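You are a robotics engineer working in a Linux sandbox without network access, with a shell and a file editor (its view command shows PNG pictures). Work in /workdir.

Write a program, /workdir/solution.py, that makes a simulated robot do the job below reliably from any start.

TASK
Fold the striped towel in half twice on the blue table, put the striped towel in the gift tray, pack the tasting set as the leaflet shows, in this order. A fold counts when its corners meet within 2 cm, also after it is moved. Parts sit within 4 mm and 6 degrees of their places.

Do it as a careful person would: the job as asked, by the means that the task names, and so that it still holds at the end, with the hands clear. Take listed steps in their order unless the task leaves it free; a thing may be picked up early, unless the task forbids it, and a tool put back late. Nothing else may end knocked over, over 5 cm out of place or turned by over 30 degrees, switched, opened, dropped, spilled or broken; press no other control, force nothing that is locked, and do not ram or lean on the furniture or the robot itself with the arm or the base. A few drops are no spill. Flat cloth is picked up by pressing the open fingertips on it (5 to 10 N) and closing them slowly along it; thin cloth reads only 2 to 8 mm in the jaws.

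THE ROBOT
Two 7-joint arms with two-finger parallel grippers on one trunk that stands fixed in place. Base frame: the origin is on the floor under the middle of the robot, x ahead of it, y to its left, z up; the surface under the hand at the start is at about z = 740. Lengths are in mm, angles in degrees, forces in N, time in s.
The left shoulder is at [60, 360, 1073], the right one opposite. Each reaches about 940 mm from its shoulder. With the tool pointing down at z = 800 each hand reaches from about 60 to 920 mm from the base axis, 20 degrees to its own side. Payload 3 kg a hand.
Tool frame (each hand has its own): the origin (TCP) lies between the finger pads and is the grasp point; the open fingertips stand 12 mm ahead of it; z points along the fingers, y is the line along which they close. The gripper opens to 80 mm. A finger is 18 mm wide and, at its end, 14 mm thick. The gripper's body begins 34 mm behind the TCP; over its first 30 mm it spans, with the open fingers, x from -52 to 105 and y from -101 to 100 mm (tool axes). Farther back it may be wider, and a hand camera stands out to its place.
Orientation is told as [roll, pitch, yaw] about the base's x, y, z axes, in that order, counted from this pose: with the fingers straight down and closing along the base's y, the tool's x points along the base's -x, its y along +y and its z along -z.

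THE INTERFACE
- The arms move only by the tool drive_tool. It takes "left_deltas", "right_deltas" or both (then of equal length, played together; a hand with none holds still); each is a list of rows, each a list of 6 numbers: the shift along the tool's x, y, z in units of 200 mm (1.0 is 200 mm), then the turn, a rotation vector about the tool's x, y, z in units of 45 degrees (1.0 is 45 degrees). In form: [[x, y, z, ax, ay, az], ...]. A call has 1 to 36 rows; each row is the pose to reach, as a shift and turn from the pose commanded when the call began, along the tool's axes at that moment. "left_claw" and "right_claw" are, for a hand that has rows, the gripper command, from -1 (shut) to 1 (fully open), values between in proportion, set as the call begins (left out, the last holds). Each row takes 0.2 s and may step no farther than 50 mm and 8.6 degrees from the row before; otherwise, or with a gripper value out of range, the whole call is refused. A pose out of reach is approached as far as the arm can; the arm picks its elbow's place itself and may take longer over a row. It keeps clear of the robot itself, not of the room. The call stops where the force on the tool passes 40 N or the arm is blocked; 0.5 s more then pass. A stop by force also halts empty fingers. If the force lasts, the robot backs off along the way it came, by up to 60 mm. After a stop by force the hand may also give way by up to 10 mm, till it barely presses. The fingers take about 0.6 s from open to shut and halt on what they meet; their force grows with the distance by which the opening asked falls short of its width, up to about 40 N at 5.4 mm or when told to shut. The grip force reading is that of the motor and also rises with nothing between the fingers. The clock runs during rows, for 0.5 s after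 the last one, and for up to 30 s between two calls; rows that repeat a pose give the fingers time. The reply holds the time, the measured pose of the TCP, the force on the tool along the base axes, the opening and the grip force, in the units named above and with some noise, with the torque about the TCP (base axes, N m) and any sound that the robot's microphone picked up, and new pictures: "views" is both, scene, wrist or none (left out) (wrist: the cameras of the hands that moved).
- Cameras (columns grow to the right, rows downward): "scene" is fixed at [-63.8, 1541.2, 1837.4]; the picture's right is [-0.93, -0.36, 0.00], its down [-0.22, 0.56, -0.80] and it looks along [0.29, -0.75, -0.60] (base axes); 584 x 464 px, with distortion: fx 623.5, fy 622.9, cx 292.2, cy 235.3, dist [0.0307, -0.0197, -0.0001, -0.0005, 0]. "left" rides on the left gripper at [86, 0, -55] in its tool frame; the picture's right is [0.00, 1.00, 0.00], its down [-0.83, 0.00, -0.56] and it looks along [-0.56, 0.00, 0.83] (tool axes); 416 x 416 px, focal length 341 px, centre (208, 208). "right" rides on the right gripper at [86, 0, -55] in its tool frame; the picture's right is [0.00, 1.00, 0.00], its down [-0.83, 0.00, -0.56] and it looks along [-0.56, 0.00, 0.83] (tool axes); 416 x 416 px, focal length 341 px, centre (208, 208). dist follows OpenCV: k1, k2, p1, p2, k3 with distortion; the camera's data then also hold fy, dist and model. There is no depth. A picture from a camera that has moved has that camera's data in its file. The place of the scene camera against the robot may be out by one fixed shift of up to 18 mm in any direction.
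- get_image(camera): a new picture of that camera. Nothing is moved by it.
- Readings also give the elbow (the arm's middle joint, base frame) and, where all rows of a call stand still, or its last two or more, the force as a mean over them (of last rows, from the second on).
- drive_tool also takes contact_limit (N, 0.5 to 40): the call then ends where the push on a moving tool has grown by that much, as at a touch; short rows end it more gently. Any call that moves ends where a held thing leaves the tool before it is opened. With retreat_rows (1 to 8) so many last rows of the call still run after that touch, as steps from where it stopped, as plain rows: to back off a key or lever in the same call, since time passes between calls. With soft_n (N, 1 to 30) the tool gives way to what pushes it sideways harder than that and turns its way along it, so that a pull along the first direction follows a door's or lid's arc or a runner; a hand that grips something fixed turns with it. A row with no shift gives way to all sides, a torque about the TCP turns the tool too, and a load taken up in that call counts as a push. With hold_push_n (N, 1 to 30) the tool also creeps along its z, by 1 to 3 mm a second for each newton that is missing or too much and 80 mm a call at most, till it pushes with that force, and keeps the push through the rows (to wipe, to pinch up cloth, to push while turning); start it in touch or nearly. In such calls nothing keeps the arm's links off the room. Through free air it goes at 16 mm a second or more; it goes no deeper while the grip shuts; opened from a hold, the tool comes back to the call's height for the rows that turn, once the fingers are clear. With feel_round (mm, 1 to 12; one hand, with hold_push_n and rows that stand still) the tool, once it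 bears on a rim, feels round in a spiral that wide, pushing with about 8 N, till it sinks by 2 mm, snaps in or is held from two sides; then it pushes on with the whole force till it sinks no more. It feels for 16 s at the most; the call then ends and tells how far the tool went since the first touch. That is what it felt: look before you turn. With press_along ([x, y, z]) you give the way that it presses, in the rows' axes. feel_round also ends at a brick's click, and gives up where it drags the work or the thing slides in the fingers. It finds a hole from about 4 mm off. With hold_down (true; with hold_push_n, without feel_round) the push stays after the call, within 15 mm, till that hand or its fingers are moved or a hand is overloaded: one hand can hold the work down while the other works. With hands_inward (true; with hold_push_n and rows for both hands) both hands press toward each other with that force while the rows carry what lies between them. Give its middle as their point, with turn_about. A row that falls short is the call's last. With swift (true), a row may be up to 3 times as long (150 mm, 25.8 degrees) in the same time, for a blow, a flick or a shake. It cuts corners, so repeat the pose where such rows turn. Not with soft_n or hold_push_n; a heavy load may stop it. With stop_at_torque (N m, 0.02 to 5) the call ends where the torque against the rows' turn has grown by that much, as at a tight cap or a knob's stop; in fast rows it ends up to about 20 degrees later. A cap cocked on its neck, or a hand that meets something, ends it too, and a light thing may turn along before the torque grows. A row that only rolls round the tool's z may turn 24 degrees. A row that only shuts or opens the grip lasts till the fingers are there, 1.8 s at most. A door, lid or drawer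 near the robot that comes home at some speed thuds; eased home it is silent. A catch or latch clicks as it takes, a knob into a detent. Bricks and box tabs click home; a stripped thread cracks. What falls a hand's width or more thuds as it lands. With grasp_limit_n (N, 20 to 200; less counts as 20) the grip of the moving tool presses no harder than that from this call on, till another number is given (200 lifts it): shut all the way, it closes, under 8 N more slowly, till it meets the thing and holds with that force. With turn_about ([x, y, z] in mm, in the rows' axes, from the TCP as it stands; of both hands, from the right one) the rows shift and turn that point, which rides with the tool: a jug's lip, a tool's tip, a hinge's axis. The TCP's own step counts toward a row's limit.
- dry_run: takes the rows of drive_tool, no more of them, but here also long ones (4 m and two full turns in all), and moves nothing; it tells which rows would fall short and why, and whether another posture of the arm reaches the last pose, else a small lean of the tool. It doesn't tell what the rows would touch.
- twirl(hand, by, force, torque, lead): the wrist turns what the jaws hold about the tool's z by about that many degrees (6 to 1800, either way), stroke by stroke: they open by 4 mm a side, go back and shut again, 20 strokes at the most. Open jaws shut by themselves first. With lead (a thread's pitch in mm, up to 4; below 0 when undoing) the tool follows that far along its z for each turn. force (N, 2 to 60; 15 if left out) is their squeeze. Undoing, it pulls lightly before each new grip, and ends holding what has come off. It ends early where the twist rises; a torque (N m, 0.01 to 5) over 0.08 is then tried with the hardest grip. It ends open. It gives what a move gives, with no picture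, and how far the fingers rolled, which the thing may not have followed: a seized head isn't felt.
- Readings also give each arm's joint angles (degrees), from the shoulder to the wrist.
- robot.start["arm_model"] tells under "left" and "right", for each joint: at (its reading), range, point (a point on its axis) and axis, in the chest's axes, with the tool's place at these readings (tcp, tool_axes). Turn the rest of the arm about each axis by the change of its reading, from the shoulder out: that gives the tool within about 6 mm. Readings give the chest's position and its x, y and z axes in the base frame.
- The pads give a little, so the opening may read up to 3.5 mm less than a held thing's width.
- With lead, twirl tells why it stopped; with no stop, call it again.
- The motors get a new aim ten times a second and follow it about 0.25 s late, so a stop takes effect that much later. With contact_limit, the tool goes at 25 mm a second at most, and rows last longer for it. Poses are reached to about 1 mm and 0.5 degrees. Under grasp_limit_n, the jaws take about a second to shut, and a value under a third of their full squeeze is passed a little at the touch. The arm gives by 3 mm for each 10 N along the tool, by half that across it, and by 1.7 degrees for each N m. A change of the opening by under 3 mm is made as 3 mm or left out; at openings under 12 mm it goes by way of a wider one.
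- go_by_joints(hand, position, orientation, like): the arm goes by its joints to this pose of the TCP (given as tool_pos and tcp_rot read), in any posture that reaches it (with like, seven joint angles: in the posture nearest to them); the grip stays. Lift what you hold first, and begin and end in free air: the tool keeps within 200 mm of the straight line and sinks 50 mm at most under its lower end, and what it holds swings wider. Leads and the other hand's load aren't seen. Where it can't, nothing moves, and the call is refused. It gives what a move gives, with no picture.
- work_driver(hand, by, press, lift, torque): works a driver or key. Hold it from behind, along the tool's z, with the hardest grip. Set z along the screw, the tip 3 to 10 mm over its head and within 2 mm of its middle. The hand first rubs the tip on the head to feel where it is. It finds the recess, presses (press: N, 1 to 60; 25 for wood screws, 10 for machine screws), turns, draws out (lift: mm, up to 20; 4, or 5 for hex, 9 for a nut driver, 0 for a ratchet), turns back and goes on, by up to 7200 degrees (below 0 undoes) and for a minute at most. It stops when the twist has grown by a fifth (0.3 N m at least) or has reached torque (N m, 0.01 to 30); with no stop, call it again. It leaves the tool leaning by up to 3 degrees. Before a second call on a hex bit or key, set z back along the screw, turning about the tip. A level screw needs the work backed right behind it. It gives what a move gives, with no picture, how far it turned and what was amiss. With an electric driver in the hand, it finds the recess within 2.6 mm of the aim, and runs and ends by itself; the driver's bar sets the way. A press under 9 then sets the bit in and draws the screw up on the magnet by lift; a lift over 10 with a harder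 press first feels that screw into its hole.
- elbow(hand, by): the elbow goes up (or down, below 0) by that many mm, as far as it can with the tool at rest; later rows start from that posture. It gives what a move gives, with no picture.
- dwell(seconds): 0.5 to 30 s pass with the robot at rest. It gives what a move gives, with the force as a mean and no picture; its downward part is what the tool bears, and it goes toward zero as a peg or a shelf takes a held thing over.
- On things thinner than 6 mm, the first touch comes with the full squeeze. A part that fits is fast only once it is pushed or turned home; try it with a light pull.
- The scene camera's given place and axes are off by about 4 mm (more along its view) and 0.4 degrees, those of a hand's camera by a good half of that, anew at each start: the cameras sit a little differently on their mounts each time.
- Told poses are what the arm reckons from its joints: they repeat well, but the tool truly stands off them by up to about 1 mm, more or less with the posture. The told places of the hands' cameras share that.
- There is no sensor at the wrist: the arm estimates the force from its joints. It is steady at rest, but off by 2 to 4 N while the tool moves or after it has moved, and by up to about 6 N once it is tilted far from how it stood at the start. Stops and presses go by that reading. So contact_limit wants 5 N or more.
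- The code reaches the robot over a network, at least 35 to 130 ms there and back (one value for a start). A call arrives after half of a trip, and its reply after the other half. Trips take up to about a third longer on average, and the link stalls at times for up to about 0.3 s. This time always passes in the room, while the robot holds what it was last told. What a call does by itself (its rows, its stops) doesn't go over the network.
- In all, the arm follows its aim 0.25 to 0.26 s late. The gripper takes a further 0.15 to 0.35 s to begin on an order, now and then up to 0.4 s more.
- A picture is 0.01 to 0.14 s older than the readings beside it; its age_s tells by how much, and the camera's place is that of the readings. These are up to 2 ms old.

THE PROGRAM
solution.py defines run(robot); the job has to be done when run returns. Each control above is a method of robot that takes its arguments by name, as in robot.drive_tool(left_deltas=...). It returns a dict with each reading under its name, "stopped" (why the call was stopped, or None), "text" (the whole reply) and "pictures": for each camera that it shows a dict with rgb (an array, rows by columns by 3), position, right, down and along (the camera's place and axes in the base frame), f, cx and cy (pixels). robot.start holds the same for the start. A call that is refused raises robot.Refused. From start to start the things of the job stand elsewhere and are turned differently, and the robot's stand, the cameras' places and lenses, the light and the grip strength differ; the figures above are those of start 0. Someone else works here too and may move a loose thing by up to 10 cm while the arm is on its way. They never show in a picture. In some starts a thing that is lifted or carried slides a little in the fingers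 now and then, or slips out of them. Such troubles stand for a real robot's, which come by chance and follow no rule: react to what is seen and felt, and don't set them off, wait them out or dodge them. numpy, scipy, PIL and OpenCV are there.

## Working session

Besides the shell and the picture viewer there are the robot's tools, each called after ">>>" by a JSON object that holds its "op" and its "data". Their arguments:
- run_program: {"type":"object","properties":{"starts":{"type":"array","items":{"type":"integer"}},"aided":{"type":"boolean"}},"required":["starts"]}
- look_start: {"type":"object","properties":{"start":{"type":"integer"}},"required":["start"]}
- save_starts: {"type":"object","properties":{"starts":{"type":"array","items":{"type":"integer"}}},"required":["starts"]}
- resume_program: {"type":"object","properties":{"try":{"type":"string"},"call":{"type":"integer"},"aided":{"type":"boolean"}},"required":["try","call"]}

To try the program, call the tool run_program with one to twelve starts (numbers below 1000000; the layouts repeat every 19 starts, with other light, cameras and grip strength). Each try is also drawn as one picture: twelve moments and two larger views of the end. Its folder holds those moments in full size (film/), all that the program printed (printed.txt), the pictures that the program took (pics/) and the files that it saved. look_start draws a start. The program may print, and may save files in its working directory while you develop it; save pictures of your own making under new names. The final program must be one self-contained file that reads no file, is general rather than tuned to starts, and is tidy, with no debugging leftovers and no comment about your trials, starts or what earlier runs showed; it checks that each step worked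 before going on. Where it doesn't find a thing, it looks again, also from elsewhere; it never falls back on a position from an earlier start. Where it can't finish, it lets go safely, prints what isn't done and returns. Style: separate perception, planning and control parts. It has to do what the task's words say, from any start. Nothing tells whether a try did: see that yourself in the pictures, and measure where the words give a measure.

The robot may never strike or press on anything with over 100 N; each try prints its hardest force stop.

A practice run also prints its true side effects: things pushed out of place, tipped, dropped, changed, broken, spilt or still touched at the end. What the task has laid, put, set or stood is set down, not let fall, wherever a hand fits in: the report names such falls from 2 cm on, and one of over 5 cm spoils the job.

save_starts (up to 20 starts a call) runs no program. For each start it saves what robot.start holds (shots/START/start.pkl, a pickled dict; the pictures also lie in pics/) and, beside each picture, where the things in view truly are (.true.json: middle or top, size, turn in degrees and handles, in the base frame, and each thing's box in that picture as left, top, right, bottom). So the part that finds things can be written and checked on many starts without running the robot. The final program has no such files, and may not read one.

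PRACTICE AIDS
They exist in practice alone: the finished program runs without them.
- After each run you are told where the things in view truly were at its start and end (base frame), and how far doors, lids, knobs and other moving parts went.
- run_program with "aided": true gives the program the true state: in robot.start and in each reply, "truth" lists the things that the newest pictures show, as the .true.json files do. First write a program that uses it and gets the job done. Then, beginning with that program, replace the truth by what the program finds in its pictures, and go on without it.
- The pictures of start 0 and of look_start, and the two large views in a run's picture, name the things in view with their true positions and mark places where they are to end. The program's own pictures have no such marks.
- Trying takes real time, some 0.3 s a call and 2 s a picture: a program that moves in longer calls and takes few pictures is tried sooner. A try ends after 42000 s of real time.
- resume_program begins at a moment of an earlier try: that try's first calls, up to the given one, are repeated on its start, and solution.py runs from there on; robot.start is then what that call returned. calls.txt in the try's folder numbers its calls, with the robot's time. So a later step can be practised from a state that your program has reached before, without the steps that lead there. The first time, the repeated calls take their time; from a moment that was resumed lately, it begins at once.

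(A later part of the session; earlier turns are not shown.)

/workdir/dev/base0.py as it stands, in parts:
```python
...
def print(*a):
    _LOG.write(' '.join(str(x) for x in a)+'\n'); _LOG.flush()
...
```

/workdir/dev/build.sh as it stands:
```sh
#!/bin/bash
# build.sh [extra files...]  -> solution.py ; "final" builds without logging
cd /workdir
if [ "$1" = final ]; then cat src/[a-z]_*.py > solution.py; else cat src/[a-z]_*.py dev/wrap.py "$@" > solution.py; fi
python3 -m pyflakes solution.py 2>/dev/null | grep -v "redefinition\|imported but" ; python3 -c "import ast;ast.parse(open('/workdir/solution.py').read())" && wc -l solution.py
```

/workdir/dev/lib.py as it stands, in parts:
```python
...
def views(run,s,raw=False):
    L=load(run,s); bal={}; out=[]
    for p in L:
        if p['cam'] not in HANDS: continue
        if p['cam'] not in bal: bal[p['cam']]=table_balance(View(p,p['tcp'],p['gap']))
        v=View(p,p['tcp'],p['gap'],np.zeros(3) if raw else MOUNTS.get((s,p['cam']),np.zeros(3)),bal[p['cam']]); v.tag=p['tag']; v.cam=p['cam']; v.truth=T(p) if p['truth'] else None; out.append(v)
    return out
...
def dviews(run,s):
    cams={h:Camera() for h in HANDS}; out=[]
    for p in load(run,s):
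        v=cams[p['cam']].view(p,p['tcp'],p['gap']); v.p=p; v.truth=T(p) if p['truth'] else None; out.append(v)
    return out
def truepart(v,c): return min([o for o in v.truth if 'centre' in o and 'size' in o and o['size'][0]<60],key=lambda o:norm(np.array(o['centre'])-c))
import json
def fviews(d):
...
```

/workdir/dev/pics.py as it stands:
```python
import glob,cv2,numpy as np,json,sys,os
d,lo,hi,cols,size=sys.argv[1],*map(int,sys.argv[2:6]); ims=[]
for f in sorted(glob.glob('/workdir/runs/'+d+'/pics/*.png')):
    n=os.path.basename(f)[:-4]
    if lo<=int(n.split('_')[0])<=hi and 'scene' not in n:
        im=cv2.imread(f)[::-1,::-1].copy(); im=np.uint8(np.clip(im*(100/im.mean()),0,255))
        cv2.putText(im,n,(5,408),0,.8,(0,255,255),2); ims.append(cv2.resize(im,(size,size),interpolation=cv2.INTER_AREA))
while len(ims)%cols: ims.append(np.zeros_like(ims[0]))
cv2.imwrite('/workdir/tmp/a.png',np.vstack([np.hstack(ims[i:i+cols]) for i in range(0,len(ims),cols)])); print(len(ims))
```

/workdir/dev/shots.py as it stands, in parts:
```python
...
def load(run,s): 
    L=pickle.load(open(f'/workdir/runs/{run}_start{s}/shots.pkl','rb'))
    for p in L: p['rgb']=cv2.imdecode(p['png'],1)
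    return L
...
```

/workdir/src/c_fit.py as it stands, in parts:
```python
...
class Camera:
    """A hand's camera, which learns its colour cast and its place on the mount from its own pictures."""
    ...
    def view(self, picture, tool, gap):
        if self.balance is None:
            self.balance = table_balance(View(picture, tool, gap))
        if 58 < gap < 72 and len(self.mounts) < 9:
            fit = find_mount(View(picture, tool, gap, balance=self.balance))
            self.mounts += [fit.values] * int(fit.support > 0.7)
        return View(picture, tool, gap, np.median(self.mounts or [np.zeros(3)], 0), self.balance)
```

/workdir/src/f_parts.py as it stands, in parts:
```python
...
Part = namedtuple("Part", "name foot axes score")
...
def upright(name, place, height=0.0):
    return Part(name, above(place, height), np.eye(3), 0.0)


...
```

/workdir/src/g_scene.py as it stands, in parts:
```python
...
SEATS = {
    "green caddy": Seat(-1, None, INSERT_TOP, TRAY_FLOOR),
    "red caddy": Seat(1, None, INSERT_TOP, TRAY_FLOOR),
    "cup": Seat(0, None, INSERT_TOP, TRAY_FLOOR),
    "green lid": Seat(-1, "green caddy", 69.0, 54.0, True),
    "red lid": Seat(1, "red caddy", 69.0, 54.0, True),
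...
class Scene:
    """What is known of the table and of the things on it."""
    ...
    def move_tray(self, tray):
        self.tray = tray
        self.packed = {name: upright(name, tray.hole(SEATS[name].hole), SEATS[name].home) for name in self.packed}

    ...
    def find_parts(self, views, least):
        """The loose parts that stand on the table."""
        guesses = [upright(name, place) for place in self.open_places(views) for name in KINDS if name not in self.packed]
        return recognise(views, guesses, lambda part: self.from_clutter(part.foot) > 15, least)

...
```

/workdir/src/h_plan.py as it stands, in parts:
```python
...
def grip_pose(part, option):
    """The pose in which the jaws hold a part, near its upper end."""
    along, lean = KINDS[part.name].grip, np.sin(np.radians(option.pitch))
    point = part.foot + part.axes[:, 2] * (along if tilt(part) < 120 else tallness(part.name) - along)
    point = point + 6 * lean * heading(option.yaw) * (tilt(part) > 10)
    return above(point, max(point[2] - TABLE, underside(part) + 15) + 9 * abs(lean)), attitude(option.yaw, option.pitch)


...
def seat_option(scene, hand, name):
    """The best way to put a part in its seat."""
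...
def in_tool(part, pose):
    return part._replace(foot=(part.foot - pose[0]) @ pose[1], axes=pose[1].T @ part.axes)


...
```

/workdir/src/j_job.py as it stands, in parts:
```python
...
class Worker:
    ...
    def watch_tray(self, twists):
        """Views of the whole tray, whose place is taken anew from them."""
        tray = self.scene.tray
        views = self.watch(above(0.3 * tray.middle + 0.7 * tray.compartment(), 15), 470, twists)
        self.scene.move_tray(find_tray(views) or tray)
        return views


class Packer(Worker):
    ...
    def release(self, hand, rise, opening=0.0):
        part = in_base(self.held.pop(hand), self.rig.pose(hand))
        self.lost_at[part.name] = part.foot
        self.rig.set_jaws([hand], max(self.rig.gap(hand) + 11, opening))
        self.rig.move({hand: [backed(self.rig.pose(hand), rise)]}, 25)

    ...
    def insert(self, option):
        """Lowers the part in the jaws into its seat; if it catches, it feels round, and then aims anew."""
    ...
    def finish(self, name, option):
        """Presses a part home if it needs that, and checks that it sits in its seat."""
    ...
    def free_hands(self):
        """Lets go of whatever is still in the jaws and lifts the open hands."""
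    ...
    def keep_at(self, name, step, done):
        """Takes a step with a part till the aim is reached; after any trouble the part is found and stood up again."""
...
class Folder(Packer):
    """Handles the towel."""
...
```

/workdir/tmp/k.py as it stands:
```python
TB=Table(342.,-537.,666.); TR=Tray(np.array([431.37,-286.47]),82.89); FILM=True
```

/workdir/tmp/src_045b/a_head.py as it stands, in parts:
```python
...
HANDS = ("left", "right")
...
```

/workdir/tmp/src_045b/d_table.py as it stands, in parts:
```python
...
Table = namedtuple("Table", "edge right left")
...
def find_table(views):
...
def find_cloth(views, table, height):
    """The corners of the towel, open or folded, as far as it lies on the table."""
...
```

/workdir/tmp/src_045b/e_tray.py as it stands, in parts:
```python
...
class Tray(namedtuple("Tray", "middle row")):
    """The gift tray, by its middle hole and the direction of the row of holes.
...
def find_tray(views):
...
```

View /workdir/tmp/a.png

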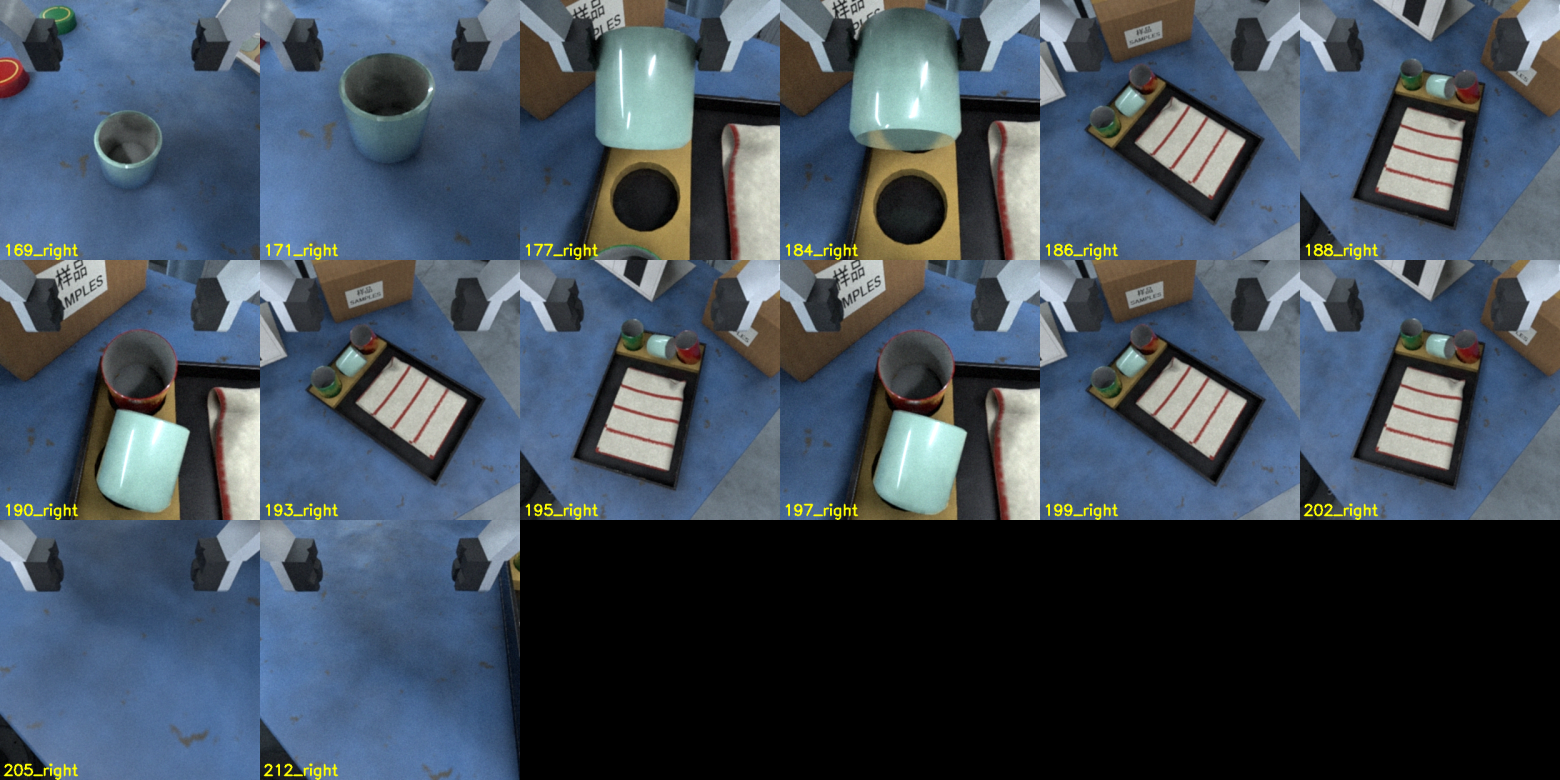

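```bash
cd /workdir && cat src/b_view.py | sed -n 1,63p && cat > dev/mkstate.py <<'EOF'
import sys; exec(open('/workdir/dev/lib.py').read())
import base64,zlib
d=sys.argv[1]
V=fviews(d); views=[v for (n,c),v in V.items() if n<=8]
table,tray=find_table(views),find_tray(views); towel=find_cloth(views[:2],table,2)
sc=Scene(views,table,tray,towel); sc.loose=sc.find_parts(views,.5)
print(table,tray,{n:p.foot.round() for n,p in sc.loose.items()})
st=dict(table=tuple(table),tray=tuple(tray),towel=towel,clutter=np.int16(sc.clutter.clip(-300,300)),loose={n:tuple(p) for n,p in sc.loose.items()})
open('/workdir/tmp/state.py','w').write('import base64,zlib\n_ST=_pk.loads(zlib.decompress(base64.b64decode(%r)))\n'%base64.b64encode(zlib.compress(pickle.dumps(st))).decode())
EOF
python3 dev/mkstate.py 047_start778820; ls -la tmp/state.py; cat runs/047_start778820/pics/177_right.json; sed -n 1,60p src/f_parts.py
```

```text
# ======================================================================================
# Perception
# ======================================================================================

TABLE_COLOUR = np.array([0.20, 0.28, 0.39], np.float32)


class View:
    """A hand camera's picture, colour-balanced, with the camera's corrected place."""

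    def __init__(self, picture, tool, gap, mount=np.zeros(3), balance=1.0):
        self.tool, self.gap, self.skips_fingers = tool, gap, True
        self.origin = picture["position"] + tool[1] @ mount
        self.axes = np.column_stack([picture["right"], picture["down"], picture["along"]])
        self.focal, self.centre = picture["f"], np.array([picture["cx"], picture["cy"]]) - 0.5
        self.image = cv2.GaussianBlur(np.float32(picture["rgb"]), (0, 0), 0.8) * np.float32(balance)

    def project(self, points):
        local = (points - self.origin) @ self.axes
        return local[..., :2] / np.maximum(local[..., 2:], 1e-3) * self.focal + self.centre

    def shows(self, pixels):
        """Whether pixels lie in the picture and off the fingers."""
        u, v = pixels[..., 0], pixels[..., 1]
        rows, columns = self.image.shape[:2]
        fingers = (v > 0.715 * rows) & (np.abs(u - self.centre[0]) > 1.55 * self.gap - 10)
        return (u > 1) & (v > 1) & (u < columns - 2) & (v < rows - 2) & ~(fingers & self.skips_fingers)

    def colour(self, pixels):
        """The colours at pixels; NaN where they are not seen."""
        flat = np.float32(np.clip(pixels, -9, 9999)).reshape(-1, 2)
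        grid = np.resize(flat, (len(flat) // 1024 + 1, 1024, 2))
        colours = cv2.remap(self.image, grid, None, cv2.INTER_LINEAR).reshape(-1, 3)[:len(flat)]
        return np.where(self.shows(pixels)[..., None], colours.reshape(*pixels.shape[:-1], 3), np.nan)

    def sample(self, points):
        return self.colour(self.project(points))


def tone(colours):
    """Colours as log brightness, redness and blueness."""
    total = colours.sum(-1) + 0.06
    red, green, blue = np.moveaxis(colours, -1, 0)
    return np.stack([np.log(total / 3), (red - green) / total, (blue - green) / total], -1)


def table_balance(view):
    """The gains that give the table, the commonest bluish colour in the view, its usual colour."""
    colours = view.sample(plane_grid((350, 900), (-650, 650), 6, 0)).reshape(-1, 3)
    colours = colours[colours.min(-1) > 12]
    logs = np.log(colours)
    tints = logs[:, ::2] - logs[:, 1:2]
    blueness = tints[:, 1] - tints[:, 0]
    chosen = blueness > np.percentile(blueness, 70)
    for _ in range(10):
        chosen = norm(tints - np.median(tints[chosen], 0)) < 0.12
    return TABLE_COLOUR / np.median(colours[chosen], 0)


def plane_grid(xs, ys, step, height):
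    x, y = np.meshgrid(np.arange(*xs, step), np.arange(*ys, step), indexing="ij")
    return np.stack([x, y, np.full(x.shape, TABLE + height)], -1)
Table(edge=np.float64(340.7531103089767), right=np.float64(-588.0), left=np.float64(615.0)) Tray(middle=array([ 718.96, -310.44]), row=np.float64(297.2998100722209)) {'red caddy': array([645., 495., 740.]), 'green lid': array([620., 375., 740.]), 'red lid': array([522., 285., 740.]), 'green caddy': array([883., 356., 740.]), 'cup lid': array([418., 464., 740.]), 'cup': array([770., 432., 740.]), 'infuser': array([402., 292., 740.])}
-rw-r--r-- 1 agent agent 31796 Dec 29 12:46 tmp/state.py
{"position": [689.2, -269.9, 917.9], "right": [0.8271, 0.562, -0.0077], "down": [0.4698, -0.6838, 0.5584], "along": [0.3085, -0.4654, -0.8295], "f": 341.2, "cx": 208.0, "cy": 208.0, "age_s": 0.027}

# ---------------------------------------------------------------- the parts of the tasting set

# A part is a stack of round sections. Each end of one shows discs, as (radius, paint), one over the other.
# Rims are its sharp circles seen from above: (radius, height, 1 or -1 if it gets brighter or darker outward, else 0).
# Skirts are the lower edges seen from the side: (radius, height). The jaws take it at grip, where it is width wide.
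# Tilts are those at which it can rest on a level surface.
Section = namedtuple("Section", "radius low high wall top bottom")
Kind = namedtuple("Kind", "sections rims skirts grip width tilts")
Part = namedtuple("Part", "name foot axes score")
PART_RADIUS = 27.0


def caddy(paint):
    body = Section(25.0, 0, 64, paint + " wall", [(24.4, "tin")], [(25.0, paint)])
    return Kind([body], [(24.4, 64.3, 0)], [(25.0, 2.2)], 50, 50.0, (0, 90, 180))


def caddy_lid(paint):
    body = Section(27.0, 0, 18, paint + " wall", [(26.0, paint), (20.1, "gold"), (18.2, paint)], [(27.0, paint)])
    return Kind([body], [(18.25, 18.3, 1), (20.1, 18.3, -1), (25.4, 18.0, 0)], [(27.1, 1.1)], 15, 54.0, (0, 90, 180))


KINDS = {
    "green caddy": caddy("green"),
    "red caddy": caddy("red"),
    "cup": Kind([Section(25.5, 0, 50, "china wall", [(25.5, "china"), (22.3, "grey")], [(25.5, "china")])],
                [(22.25, 49.8, 1), (25.5, 49.9, 0)], [(24.9, 3.7)], 41, 51.0, (0, 90, 180)),
    "green lid": caddy_lid("green"),
    "red lid": caddy_lid("red"),
    "infuser": Kind([Section(20.5, 0, 34, "steel wall", [], [(20.5, "steel")]),
                     Section(27.0, 34, 40, "steel wall", [(27.0, "steel"), (17.5, "grey")], [(27.0, "steel")])],
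                    [(17.3, 38.9, 1), (27.05, 39.9, 0)], [(27.05, 33.9), (20.5, 2.7)], 43, 54.0, (0, 79, 180)),
    "cup lid": Kind([Section(16.0, 0, 7, "china wall", [], [(16.0, "china")]),
                     Section(27.0, 7, 11, "china", [(27.0, "china")], [(27.0, "china")]),
                     Section(8.2, 11, 25, "china", [(8.2, "china")], [])],
                    [(26.6, 10.6, 0), (8.1, 24.3, 0)], [(26.4, 7.6)], 24, 16.5, (0, 143)),
}
HULLS = {name: np.concatenate([ring(section.radius, height, 30)[0] for section in kind.sections
                               for height in (section.low, section.high)]) for name, kind in KINDS.items()}

# A paint's tint lies near a stretch of (redness, blueness), since walls mirror the table; then its brightness.
PAINTS = {
    "table": ((-0.070, 0.100), (-0.095, 0.135), 0.020, (-2.1, -0.8)),
    "green": ((-0.330, -0.190), (-0.130, -0.070), 0.040, (-2.2, -0.7)),
    "green wall": ((-0.330, -0.190), (-0.150, 0.060), 0.040, (-2.4, -0.7)),
    "red": ((0.560, 0.000), (0.120, 0.000), 0.050, (-2.2, -0.5)),
    "red wall": ((0.560, 0.000), (0.020, 0.110), 0.045, (-2.4, -0.6)),
    "gold": ((-0.150, -0.150), (0.250, -0.110), 0.045, (-1.25, -0.4)),
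    "tin": ((-0.040, 0.020), (-0.015, 0.020), 0.020, (-2.7, -1.4)),
    "grey": ((-0.025, 0.005), (-0.020, -0.005), 0.016, (-1.9, -0.9)),
    "china": ((-0.085, -0.005), (-0.070, 0.025), 0.016, (-1.15, -0.4)),
    "china wall": ((-0.085, 0.000), (-0.105, 0.100), 0.016, (-1.7, -0.6)),
    "steel": ((-0.030, 0.020), (-0.020, 0.005), 0.015, (-0.7, 0.0)),
    "steel wall": ((-0.025, 0.010), (-0.070, 0.090), 0.015, (-1.7, 0.0)),
}
OTHER_GROUNDS = {
    "towel": ((-0.013, -0.011), (-0.003, -0.020), 0.011, (-1.3, -0.3)),
    "insert": ((0.045, -0.133), (0.065, -0.146), 0.015, (-1.4, -0.7)),
```

```bash
cd /workdir && cat > dev/x_swing.py <<'EOF'
def _scene(w):
    sc=Scene.__new__(Scene); sc.table,sc.tray,sc.towel=Table(*_ST['table']),Tray(*_ST['tray']),_ST['towel']
    sc.loose={n:Part(*p) for n,p in _ST['loose'].items()}; sc.packed={}; sc.failed_grips=[]; sc.clutter=np.float32(_ST['clutter']); w.scene=sc
    for n in PACKED: sc.packed[n]=sc.loose.pop(n)
    sc.move_tray(sc.tray)
    for c in w.rig.cameras.values(): c.balance=BAL
    return sc
def _run(robot):
    w=Folder(robot); rig=w.rig; sc=_scene(w)
    if HELD:
        name,hand=HELD; sc.loose.pop(name); opt=seat_option(sc,hand,name)
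        p=upright(name,(600,0)); w.held[hand]=in_tool(p,grip_pose(p,opt)); w.lost_at[name]=np.array([600,114,740.])
        try: w.insert(opt); w.release(hand,30); w.finish(name,opt)
        except Trouble as t: print('Trying again',t); w.free_hands()
    for n in list(SEATS):
        if n not in WANT: SEATS_SKIP.append(n)
    for n in WANT:
        if n not in sc.packed: w.keep_at(n,w.pack,lambda p:False)
    w.watch_tray([30])
SEATS_SKIP=[]
EOF
cat >> dev/mkstate.py <<'EOF'
EOF
sed -n '/^class Camera/,/^def /p' src/c_fit.py src/d_table.py src/b_view.py
```

```text
class Camera:
    """A hand's camera, which learns its colour cast and its place on the mount from its own pictures."""

    def __init__(self):
        self.balance, self.mounts = None, []

    def view(self, picture, tool, gap):
        if self.balance is None:
            self.balance = table_balance(View(picture, tool, gap))
        if 58 < gap < 72 and len(self.mounts) < 9:
            fit = find_mount(View(picture, tool, gap, balance=self.balance))
            self.mounts += [fit.values] * int(fit.support > 0.7)
        return View(picture, tool, gap, np.median(self.mounts or [np.zeros(3)], 0), self.balance)


# ---------------------------------------------------------------- the table and the towel

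Table = namedtuple("Table", "edge right left")
CELL, MAP_CORNER = 3.0, np.array([150.0, -840.0])
MAP = plane_grid((MAP_CORNER[0], 1150), (MAP_CORNER[1], 840), CELL, 0)
TOWEL_DEPTH, TOWEL_WIDTH = 297.0, 395.0
STRIP_WIDTH, PACKAGE_DEPTH = TOWEL_WIDTH / 2, TOWEL_DEPTH / 2


def overhead(views, height=0.0):
```

```bash
cd /workdir && python3 - <<'EOF'
s=open('dev/mkstate.py').read()
s=s.replace("st=dict(","cams={h:Camera() for h in HANDS}\nfor (n,c),v in V.items():\n    if n<=11:\n        h='left' if c=='l' else 'right'; p={k:np.array(x) for k,x in json.load(open(f'/workdir/runs/{d}/pics/{n:03d}_{h}.json')).items()}; p['rgb']=cv2.imread(f'/workdir/runs/{d}/pics/{n:03d}_{h}.png')[...,::-1]; cams[h].view(p,v.tool,64)\nst=dict(cams={h:(c.balance,c.mounts) for h,c in cams.items()},")
open('dev/mkstate.py','w').write(s)
s=open('dev/x_swing.py').read()
s=s.replace("    for c in w.rig.cameras.values(): c.balance=BAL\n","    for h,c in w.rig.cameras.items(): c.balance,c.mounts=_ST['cams'][h]\n")
s=s.replace("    for n in list(SEATS):\n        if n not in WANT: SEATS_SKIP.append(n)\n","").replace("SEATS_SKIP=[]\n","")
open('dev/x_swing.py','w').write(s)
EOF
python3 dev/mkstate.py 047_start778820 && echo "PACKED=['green caddy','red caddy']; HELD=('cup','right'); WANT=['cup']" > tmp/k.py && dev/build.sh tmp/state.py dev/x_swing.py tmp/k.py
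```

```text
Table(edge=np.float64(340.7531103089767), right=np.float64(-588.0), left=np.float64(615.0)) Tray(middle=array([ 718.96, -310.44]), row=np.float64(297.2998100722209)) {'red caddy': array([645., 495., 740.]), 'green lid': array([620., 375., 740.]), 'red lid': array([522., 285., 740.]), 'green caddy': array([883., 356., 740.]), 'cup lid': array([418., 464., 740.]), 'cup': array([770., 432., 740.]), 'infuser': array([402., 292., 740.])}
2009 solution.py
```

>>> {"op": "resume_program", "data": {"try": "047_start778820", "call": 176}}

```text
start 778820: the program ran to its end; ended at 788 s after 134 calls; force stops 0; side effects: none; picture: runs/055_start778820/film.png
truly, at the start (base frame, mm): striped towel middle [593.0, 26.0, 741.0], its own corners [[461.0, 234.0, 741.0], [430.0, -159.0, 742.0], [726.0, -183.0, 741.0], [757.0, 211.0, 741.0]], 100% lying open; blue table top [690.0, 10.0, 740.0], turned -90.0 degrees; gift tray top [576.0, -384.0, 745.0], turned -63.0 degrees; gift tray middle [607.0, -369.0, 752.0], turned -63.0 degrees; tea caddy middle [883.0, 359.0, 772.0], turned 12.0 degrees; tea caddy middle [644.0, 496.0, 772.0], turned 168.0 degrees; tasting cup middle [769.0, 434.0, 765.0], turned 79.0 degrees; cup infuser middle [404.0, 291.0, 760.0], turned 53.0 degrees; cup lid middle [418.0, 462.0, 752.0], turned -25.0 degrees; caddy lid middle [620.0, 375.0, 749.0], turned -79.0 degrees; caddy lid middle [523.0, 284.0, 749.0], turned -108.0 degrees
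truly, at the end (base frame, mm): striped towel middle [570.0, -392.0, 749.0], its own corners [[451.0, -374.0, 749.0], [455.0, -380.0, 752.0], [450.0, -376.0, 746.0], [450.0, -376.0, 748.0]], 26% lying open; blue table top [690.0, 10.0, 740.0], turned -90.0 degrees; gift tray top [572.0, -382.0, 745.0], turned -61.0 degrees; gift tray middle [602.0, -365.0, 752.0], turned -61.0 degrees; tea caddy middle [680.0, -245.0, 777.0], turned -161.0 degrees; tea caddy middle [742.0, -360.0, 783.0], turned 65.0 degrees; tasting cup middle [711.0, -304.0, 770.0], turned 46.0 degrees; cup infuser middle [404.0, 291.0, 760.0], turned 53.0 degrees; cup lid middle [418.0, 462.0, 752.0], turned -25.0 degrees; caddy lid middle [620.0, 375.0, 749.0], turned -79.0 degrees; caddy lid middle [523.0, 284.0, 749.0], turned -108.0 degrees
t404 Trying again the cup has turned in the jaws
```

```bash
cd /workdir && cut -c1-260 runs/055_start778820/log.txt; python3 dev/pics.py 055_start778820 1 999 8 200
```

```text
397.8 #0 > insert (right yaw -66 pitch 0 cost 3)
404.4 #2   measure_held cup [ 715.5 -303.5  110.2] tilt 65.2 sc 0.38 moved [43.5, -0.4, -28.2]  (2.6s)
404.4 #2 PRINT Trying again the cup has turned in the jaws
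404.4 #2 > free_hands
411.2 #4   landing [589.9, -57.6, 788.5] [108.9 -45.    0. ] tilt 20 dir 139 
424.3 #7   feel False z 36.2 off [0.0, -0.0, -0.3] j [32, 93, 13, 61, -129] 
439.6 #13   straighten right [-10, -38, 3, 152, 2, 65, -1]
448.5 #17   straighten right [-6, -38, 0, 152, 0, 65, 0]
454.2 #20   spot cup c[ 708 -306   48] t90 dir 9 sc 0.24  (7.1s)
478.0 #26   examine cup c[ 708 -311   37] t121 dir 102 sc 0.23  (4.5s)
478.0 #26 > stand_up cup
478.0 #26 > pick cup (right yaw 102 pitch 0 cost 4)
486.1 #28   confirm cup [ 711.8 -330.8   49.9] tilt 120.6 sc 0.23 moved 1.7  
488.3 #30   confirm cup [ 711.5 -329.8   49.8] tilt 120.6 sc 0.23 moved 1.0  
491.7 #32   feel False z 45.1 off [-0.1, -0.5, -0.1] j [11, 102, -13, 37, -91] 
493.7 #33   landing [614.0, -74.6, 765.4] [121.3 -30.    0. ] tilt 90 dir 148 
499.7 #35   feel True z 30.1 off [0.9, 0.6, 16.7] j [31, 91, -3, 58, -127] 
511.7 #38   straighten right [-11, -37, 3, 152, 2, 65, -2]
520.0 #42   straighten right [-6, -37, 0, 152, 0, 65, 0]
525.5 #45   spot cup c[613 -47  26] t90 dir -29 sc 0.41  (6.2s)
547.6 #51   examine cup c[614 -46  26] t90 dir -29 sc 0.36  (1.3s)
547.6 #51 > stand_up cup
547.6 #51 > pick cup (left yaw -29 pitch 0 cost 1)
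559.7 #53   straighten right [-8, -37, 0, 152, 0, 65, 0]
564.9 #56   confirm cup [589.4 -33.8  26.4] tilt 90.0 sc 0.36 moved 2.5  
566.8 #58   confirm cup [588.8 -33.7  26.7] tilt 90.0 sc 0.36 moved 0.7  
570.2 #60   feel False z 26.9 off [0.5, 0.4, 0.2] j [13, 87, -15, 42, 16] 
572.0 #61   landing [549.4, -0.8, 765.9] [118.7   0.    0. ] tilt 90 dir -155 
580.1 #63   feel True z 27.0 off [0.8, 0.3, 13.1] j [35, 109, -43, 37, -91] 
593.6 #67   straighten left [-10, -38, 3, 152, 2, 65, -2]
602.8 #71   straighten left [-7, -37, 0, 152, 0, 65, 0]
608.3 #74   spot cup c[561  -2  26] t90 dir -155 sc 0.33  (8.6s)
639.0 #80   straighten right [-7, -37, 0, 152, 0, 65, 0]
649.7 #84   examine cup c[563   1  26] t90 dir -156 sc 0.40  (1.3s)
649.7 #84 > stand_up cup
649.7 #84 > pick cup (left yaw -156 pitch 49 cost 22)
671.4 #89   confirm cup [584.8  10.5  25.3] tilt 90.0 sc 0.40 moved 1.5  
673.3 #91   confirm cup [585.2  10.6  24.6] tilt 90.0 sc 0.40 moved 0.4  
676.5 #93   feel False z 31.5 off [0.5, 0.1, 0.1] j [11, 113, -90, 51, -36] 
678.5 #94   landing [570.5, 9.0, 786.0] [120.6 -41.    0. ] tilt 0 dir -1 
685.2 #96   feel True z 47.4 off [0.4, -0.0, 13.4] j [46, 86, -10, 70, -122] 
699.0 #100   straighten left [-22, -39, 14, 152, 9, 66, -9]
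708.5 #104   straighten left [-7, -37, 0, 152, 0, 65, 0]
714.2 #107   spot cup c[564   4  25] t0 dir 0 sc 0.45  (8.7s)
739.8 #113   examine cup c[564   6  25] t0 dir 0 sc 0.49  (1.3s)
739.8 #113 > pick cup (right yaw 56 pitch 0 cost 0)
753.1 #115   straighten left [-8, -37, 1, 152, 0, 65, -1]
757.8 #118   confirm cup [565.4   6.7   0. ] tilt 0.0 sc 0.92 moved 1.9  
759.9 #120   confirm cup [565.4   6.3   0. ] tilt 0.0 sc 0.83 moved 0.4  
762.8 #122   feel False z 40.5 off [-0.2, -0.1, -0.5] j [12, 108, -14, 33, -11] 
764.3 #123 > insert (right yaw -66 pitch 0 cost 3)
771.8 #125   measure_held cup [ 733.  -343.4   82.3] tilt 0.4 sc 0.73 moved [1.1, -0.2, 0.5]  (1.2s)
771.8 #125   measure_seat [ 710.6 -303.1] sup 1.00 
778.3 #128   feel True z 45.3 off [0.1, -0.1, 3.3] j [-11, 102, 12, 36, 62] 
782.8 #132   pack cup [ 710.7 -303.     5. ] tilt 0.0 sc 0.91  (2.8s)
788.4 #134   find_tray None 
788.4 #134 END
32
```

View /workdir/tmp/a.png

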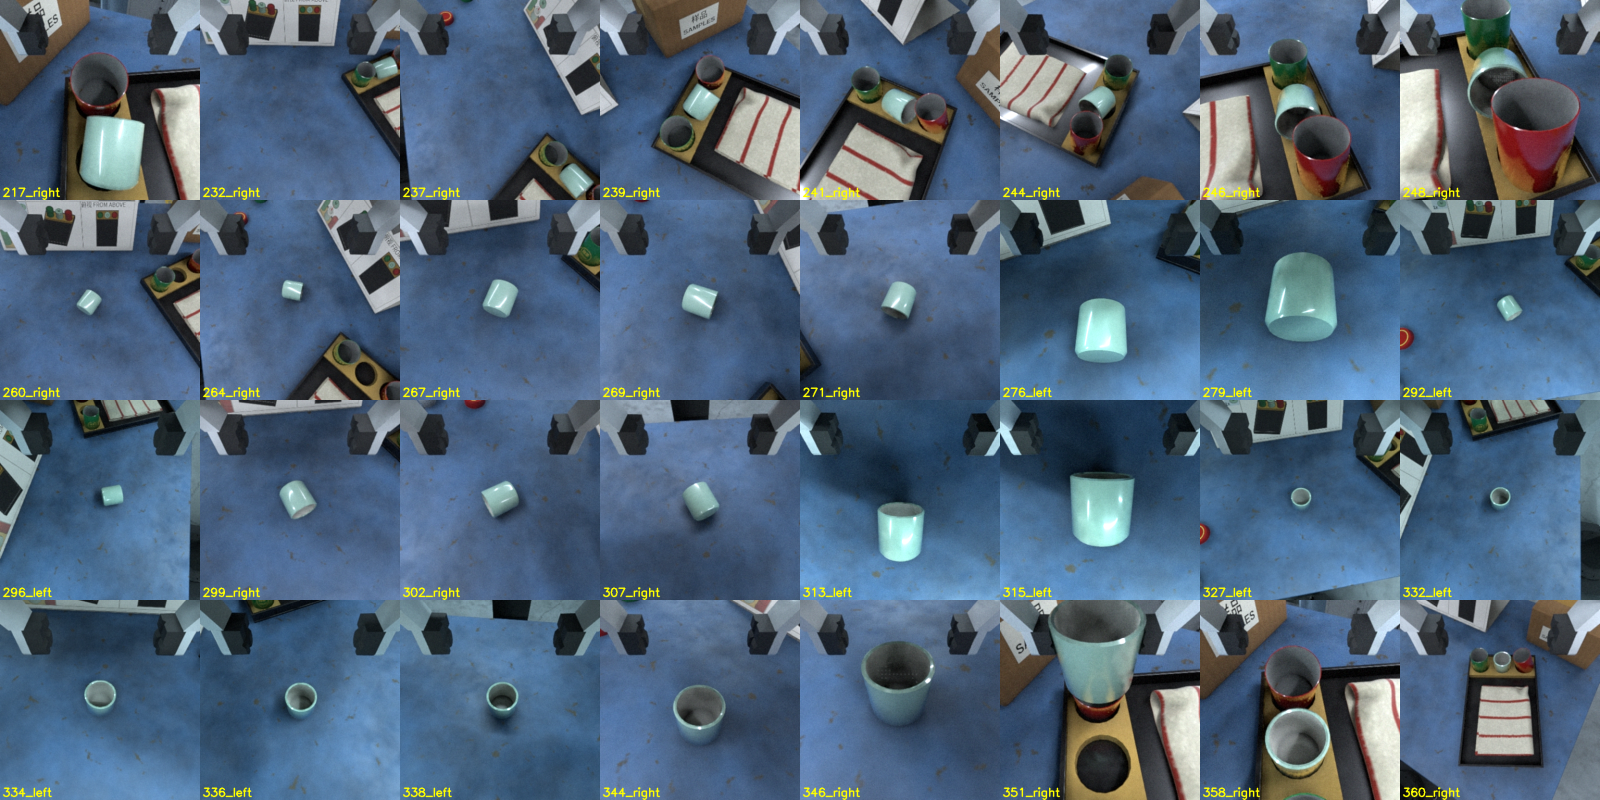

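>>> {"op": "resume_program", "data": {"try": "047_start778820", "call": 142}}

```text
start 778820: the program ran to its end; ended at 416 s after 37 calls; force stops 0; side effects: none; picture: runs/056_start778820/film.png
truly, at the start (base frame, mm): striped towel middle [593.0, 26.0, 741.0], its own corners [[461.0, 234.0, 741.0], [430.0, -159.0, 742.0], [726.0, -183.0, 741.0], [757.0, 211.0, 741.0]], 100% lying open; blue table top [690.0, 10.0, 740.0], turned -90.0 degrees; gift tray top [576.0, -384.0, 745.0], turned -63.0 degrees; gift tray middle [607.0, -369.0, 752.0], turned -63.0 degrees; tea caddy middle [883.0, 359.0, 772.0], turned 12.0 degrees; tea caddy middle [644.0, 496.0, 772.0], turned 168.0 degrees; tasting cup middle [769.0, 434.0, 765.0], turned 79.0 degrees; cup infuser middle [404.0, 291.0, 760.0], turned 53.0 degrees; cup lid middle [418.0, 462.0, 752.0], turned -25.0 degrees; caddy lid middle [620.0, 375.0, 749.0], turned -79.0 degrees; caddy lid middle [523.0, 284.0, 749.0], turned -108.0 degrees
truly, at the end (base frame, mm): striped towel middle [574.0, -391.0, 749.0], its own corners [[456.0, -371.0, 749.0], [459.0, -376.0, 752.0], [454.0, -373.0, 746.0], [454.0, -373.0, 748.0]], 25% lying open; blue table top [690.0, 10.0, 740.0], turned -90.0 degrees; gift tray top [576.0, -385.0, 745.0], turned -63.0 degrees; gift tray middle [607.0, -369.0, 752.0], turned -63.0 degrees; tea caddy middle [689.0, -254.0, 777.0], turned -155.0 degrees; tea caddy middle [747.0, -368.0, 783.0], turned 62.0 degrees; tasting cup middle [719.0, -312.0, 770.0], turned 13.0 degrees; cup infuser middle [404.0, 291.0, 760.0], turned 53.0 degrees; cup lid middle [418.0, 462.0, 752.0], turned -25.0 degrees; caddy lid middle [620.0, 375.0, 749.0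], turned -79.0 degrees; caddy lid middle [523.0, 284.0, 749.0], turned -108.0 degrees
t318 Trying again the cup has turned in the jaws
```

```bash
cd /workdir && cut -c1-260 runs/056_start778820/log.txt; python3 dev/pics.py 056_start778820 1 999 5 300; cp tmp/a.png tmp/b.png;  python3 dev/pics.py 047_start778820 136 177 5 300
```

```text
314.4 #0 > insert (right yaw -66 pitch 0 cost 3)
317.6 #2   measure_held cup [ 724.2 -315.1   83. ] tilt 46.5 sc 0.54 moved [29.5, 2.4, 0.0]  (3.8s)
317.6 #2 PRINT Trying again the cup has turned in the jaws
317.6 #2 > free_hands
325.2 #4   landing [608.2, -70.0, 790.6] [110.7 -45.    0. ] tilt 2 dir 139 
337.3 #7   feel True z 50.7 off [0.1, 0.0, 12.1] j [54, 89, -14, 65, -113] 
355.1 #12   straighten right [-19, -38, 11, 152, 7, 65, -6]
364.4 #16   straighten right [-6, -37, 0, 152, 0, 65, 0]
369.9 #19   find_parts cup [596 -58] 0.71 (1.3s)
369.9 #19   spot cup c[596 -59  25] t0 dir 0 sc 0.53  (9.0s)
369.9 #19 > pick cup (right yaw 49 pitch 0 cost 0)
384.4 #21   confirm cup [595.9 -59.4   0. ] tilt 0.0 sc 0.86 moved 0.3  
387.0 #23   confirm cup [595.4 -59.6   0. ] tilt 0.0 sc 0.86 moved 0.5  
390.4 #25   feel False z 40.8 off [0.1, -0.2, -0.2] j [9, 111, -9, 31, -13] 
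392.0 #26 > insert (right yaw -66 pitch 0 cost 3)
399.5 #28   measure_held cup [ 734.1 -342.    82.5] tilt 0.5 sc 0.71 moved [1.1, 0.1, 0.6]  (1.2s)
399.5 #28   measure_seat [ 718.  -310.4] sup 1.00 
405.9 #31   feel True z 45.4 off [0.5, -0.4, 3.3] j [-12, 100, 14, 37, 61] 
410.5 #35   pack cup [ 718.5 -310.9    5. ] tilt 0.0 sc 0.88  (3.9s)
416.3 #37   find_tray None 
416.3 #37 END
10
10
```

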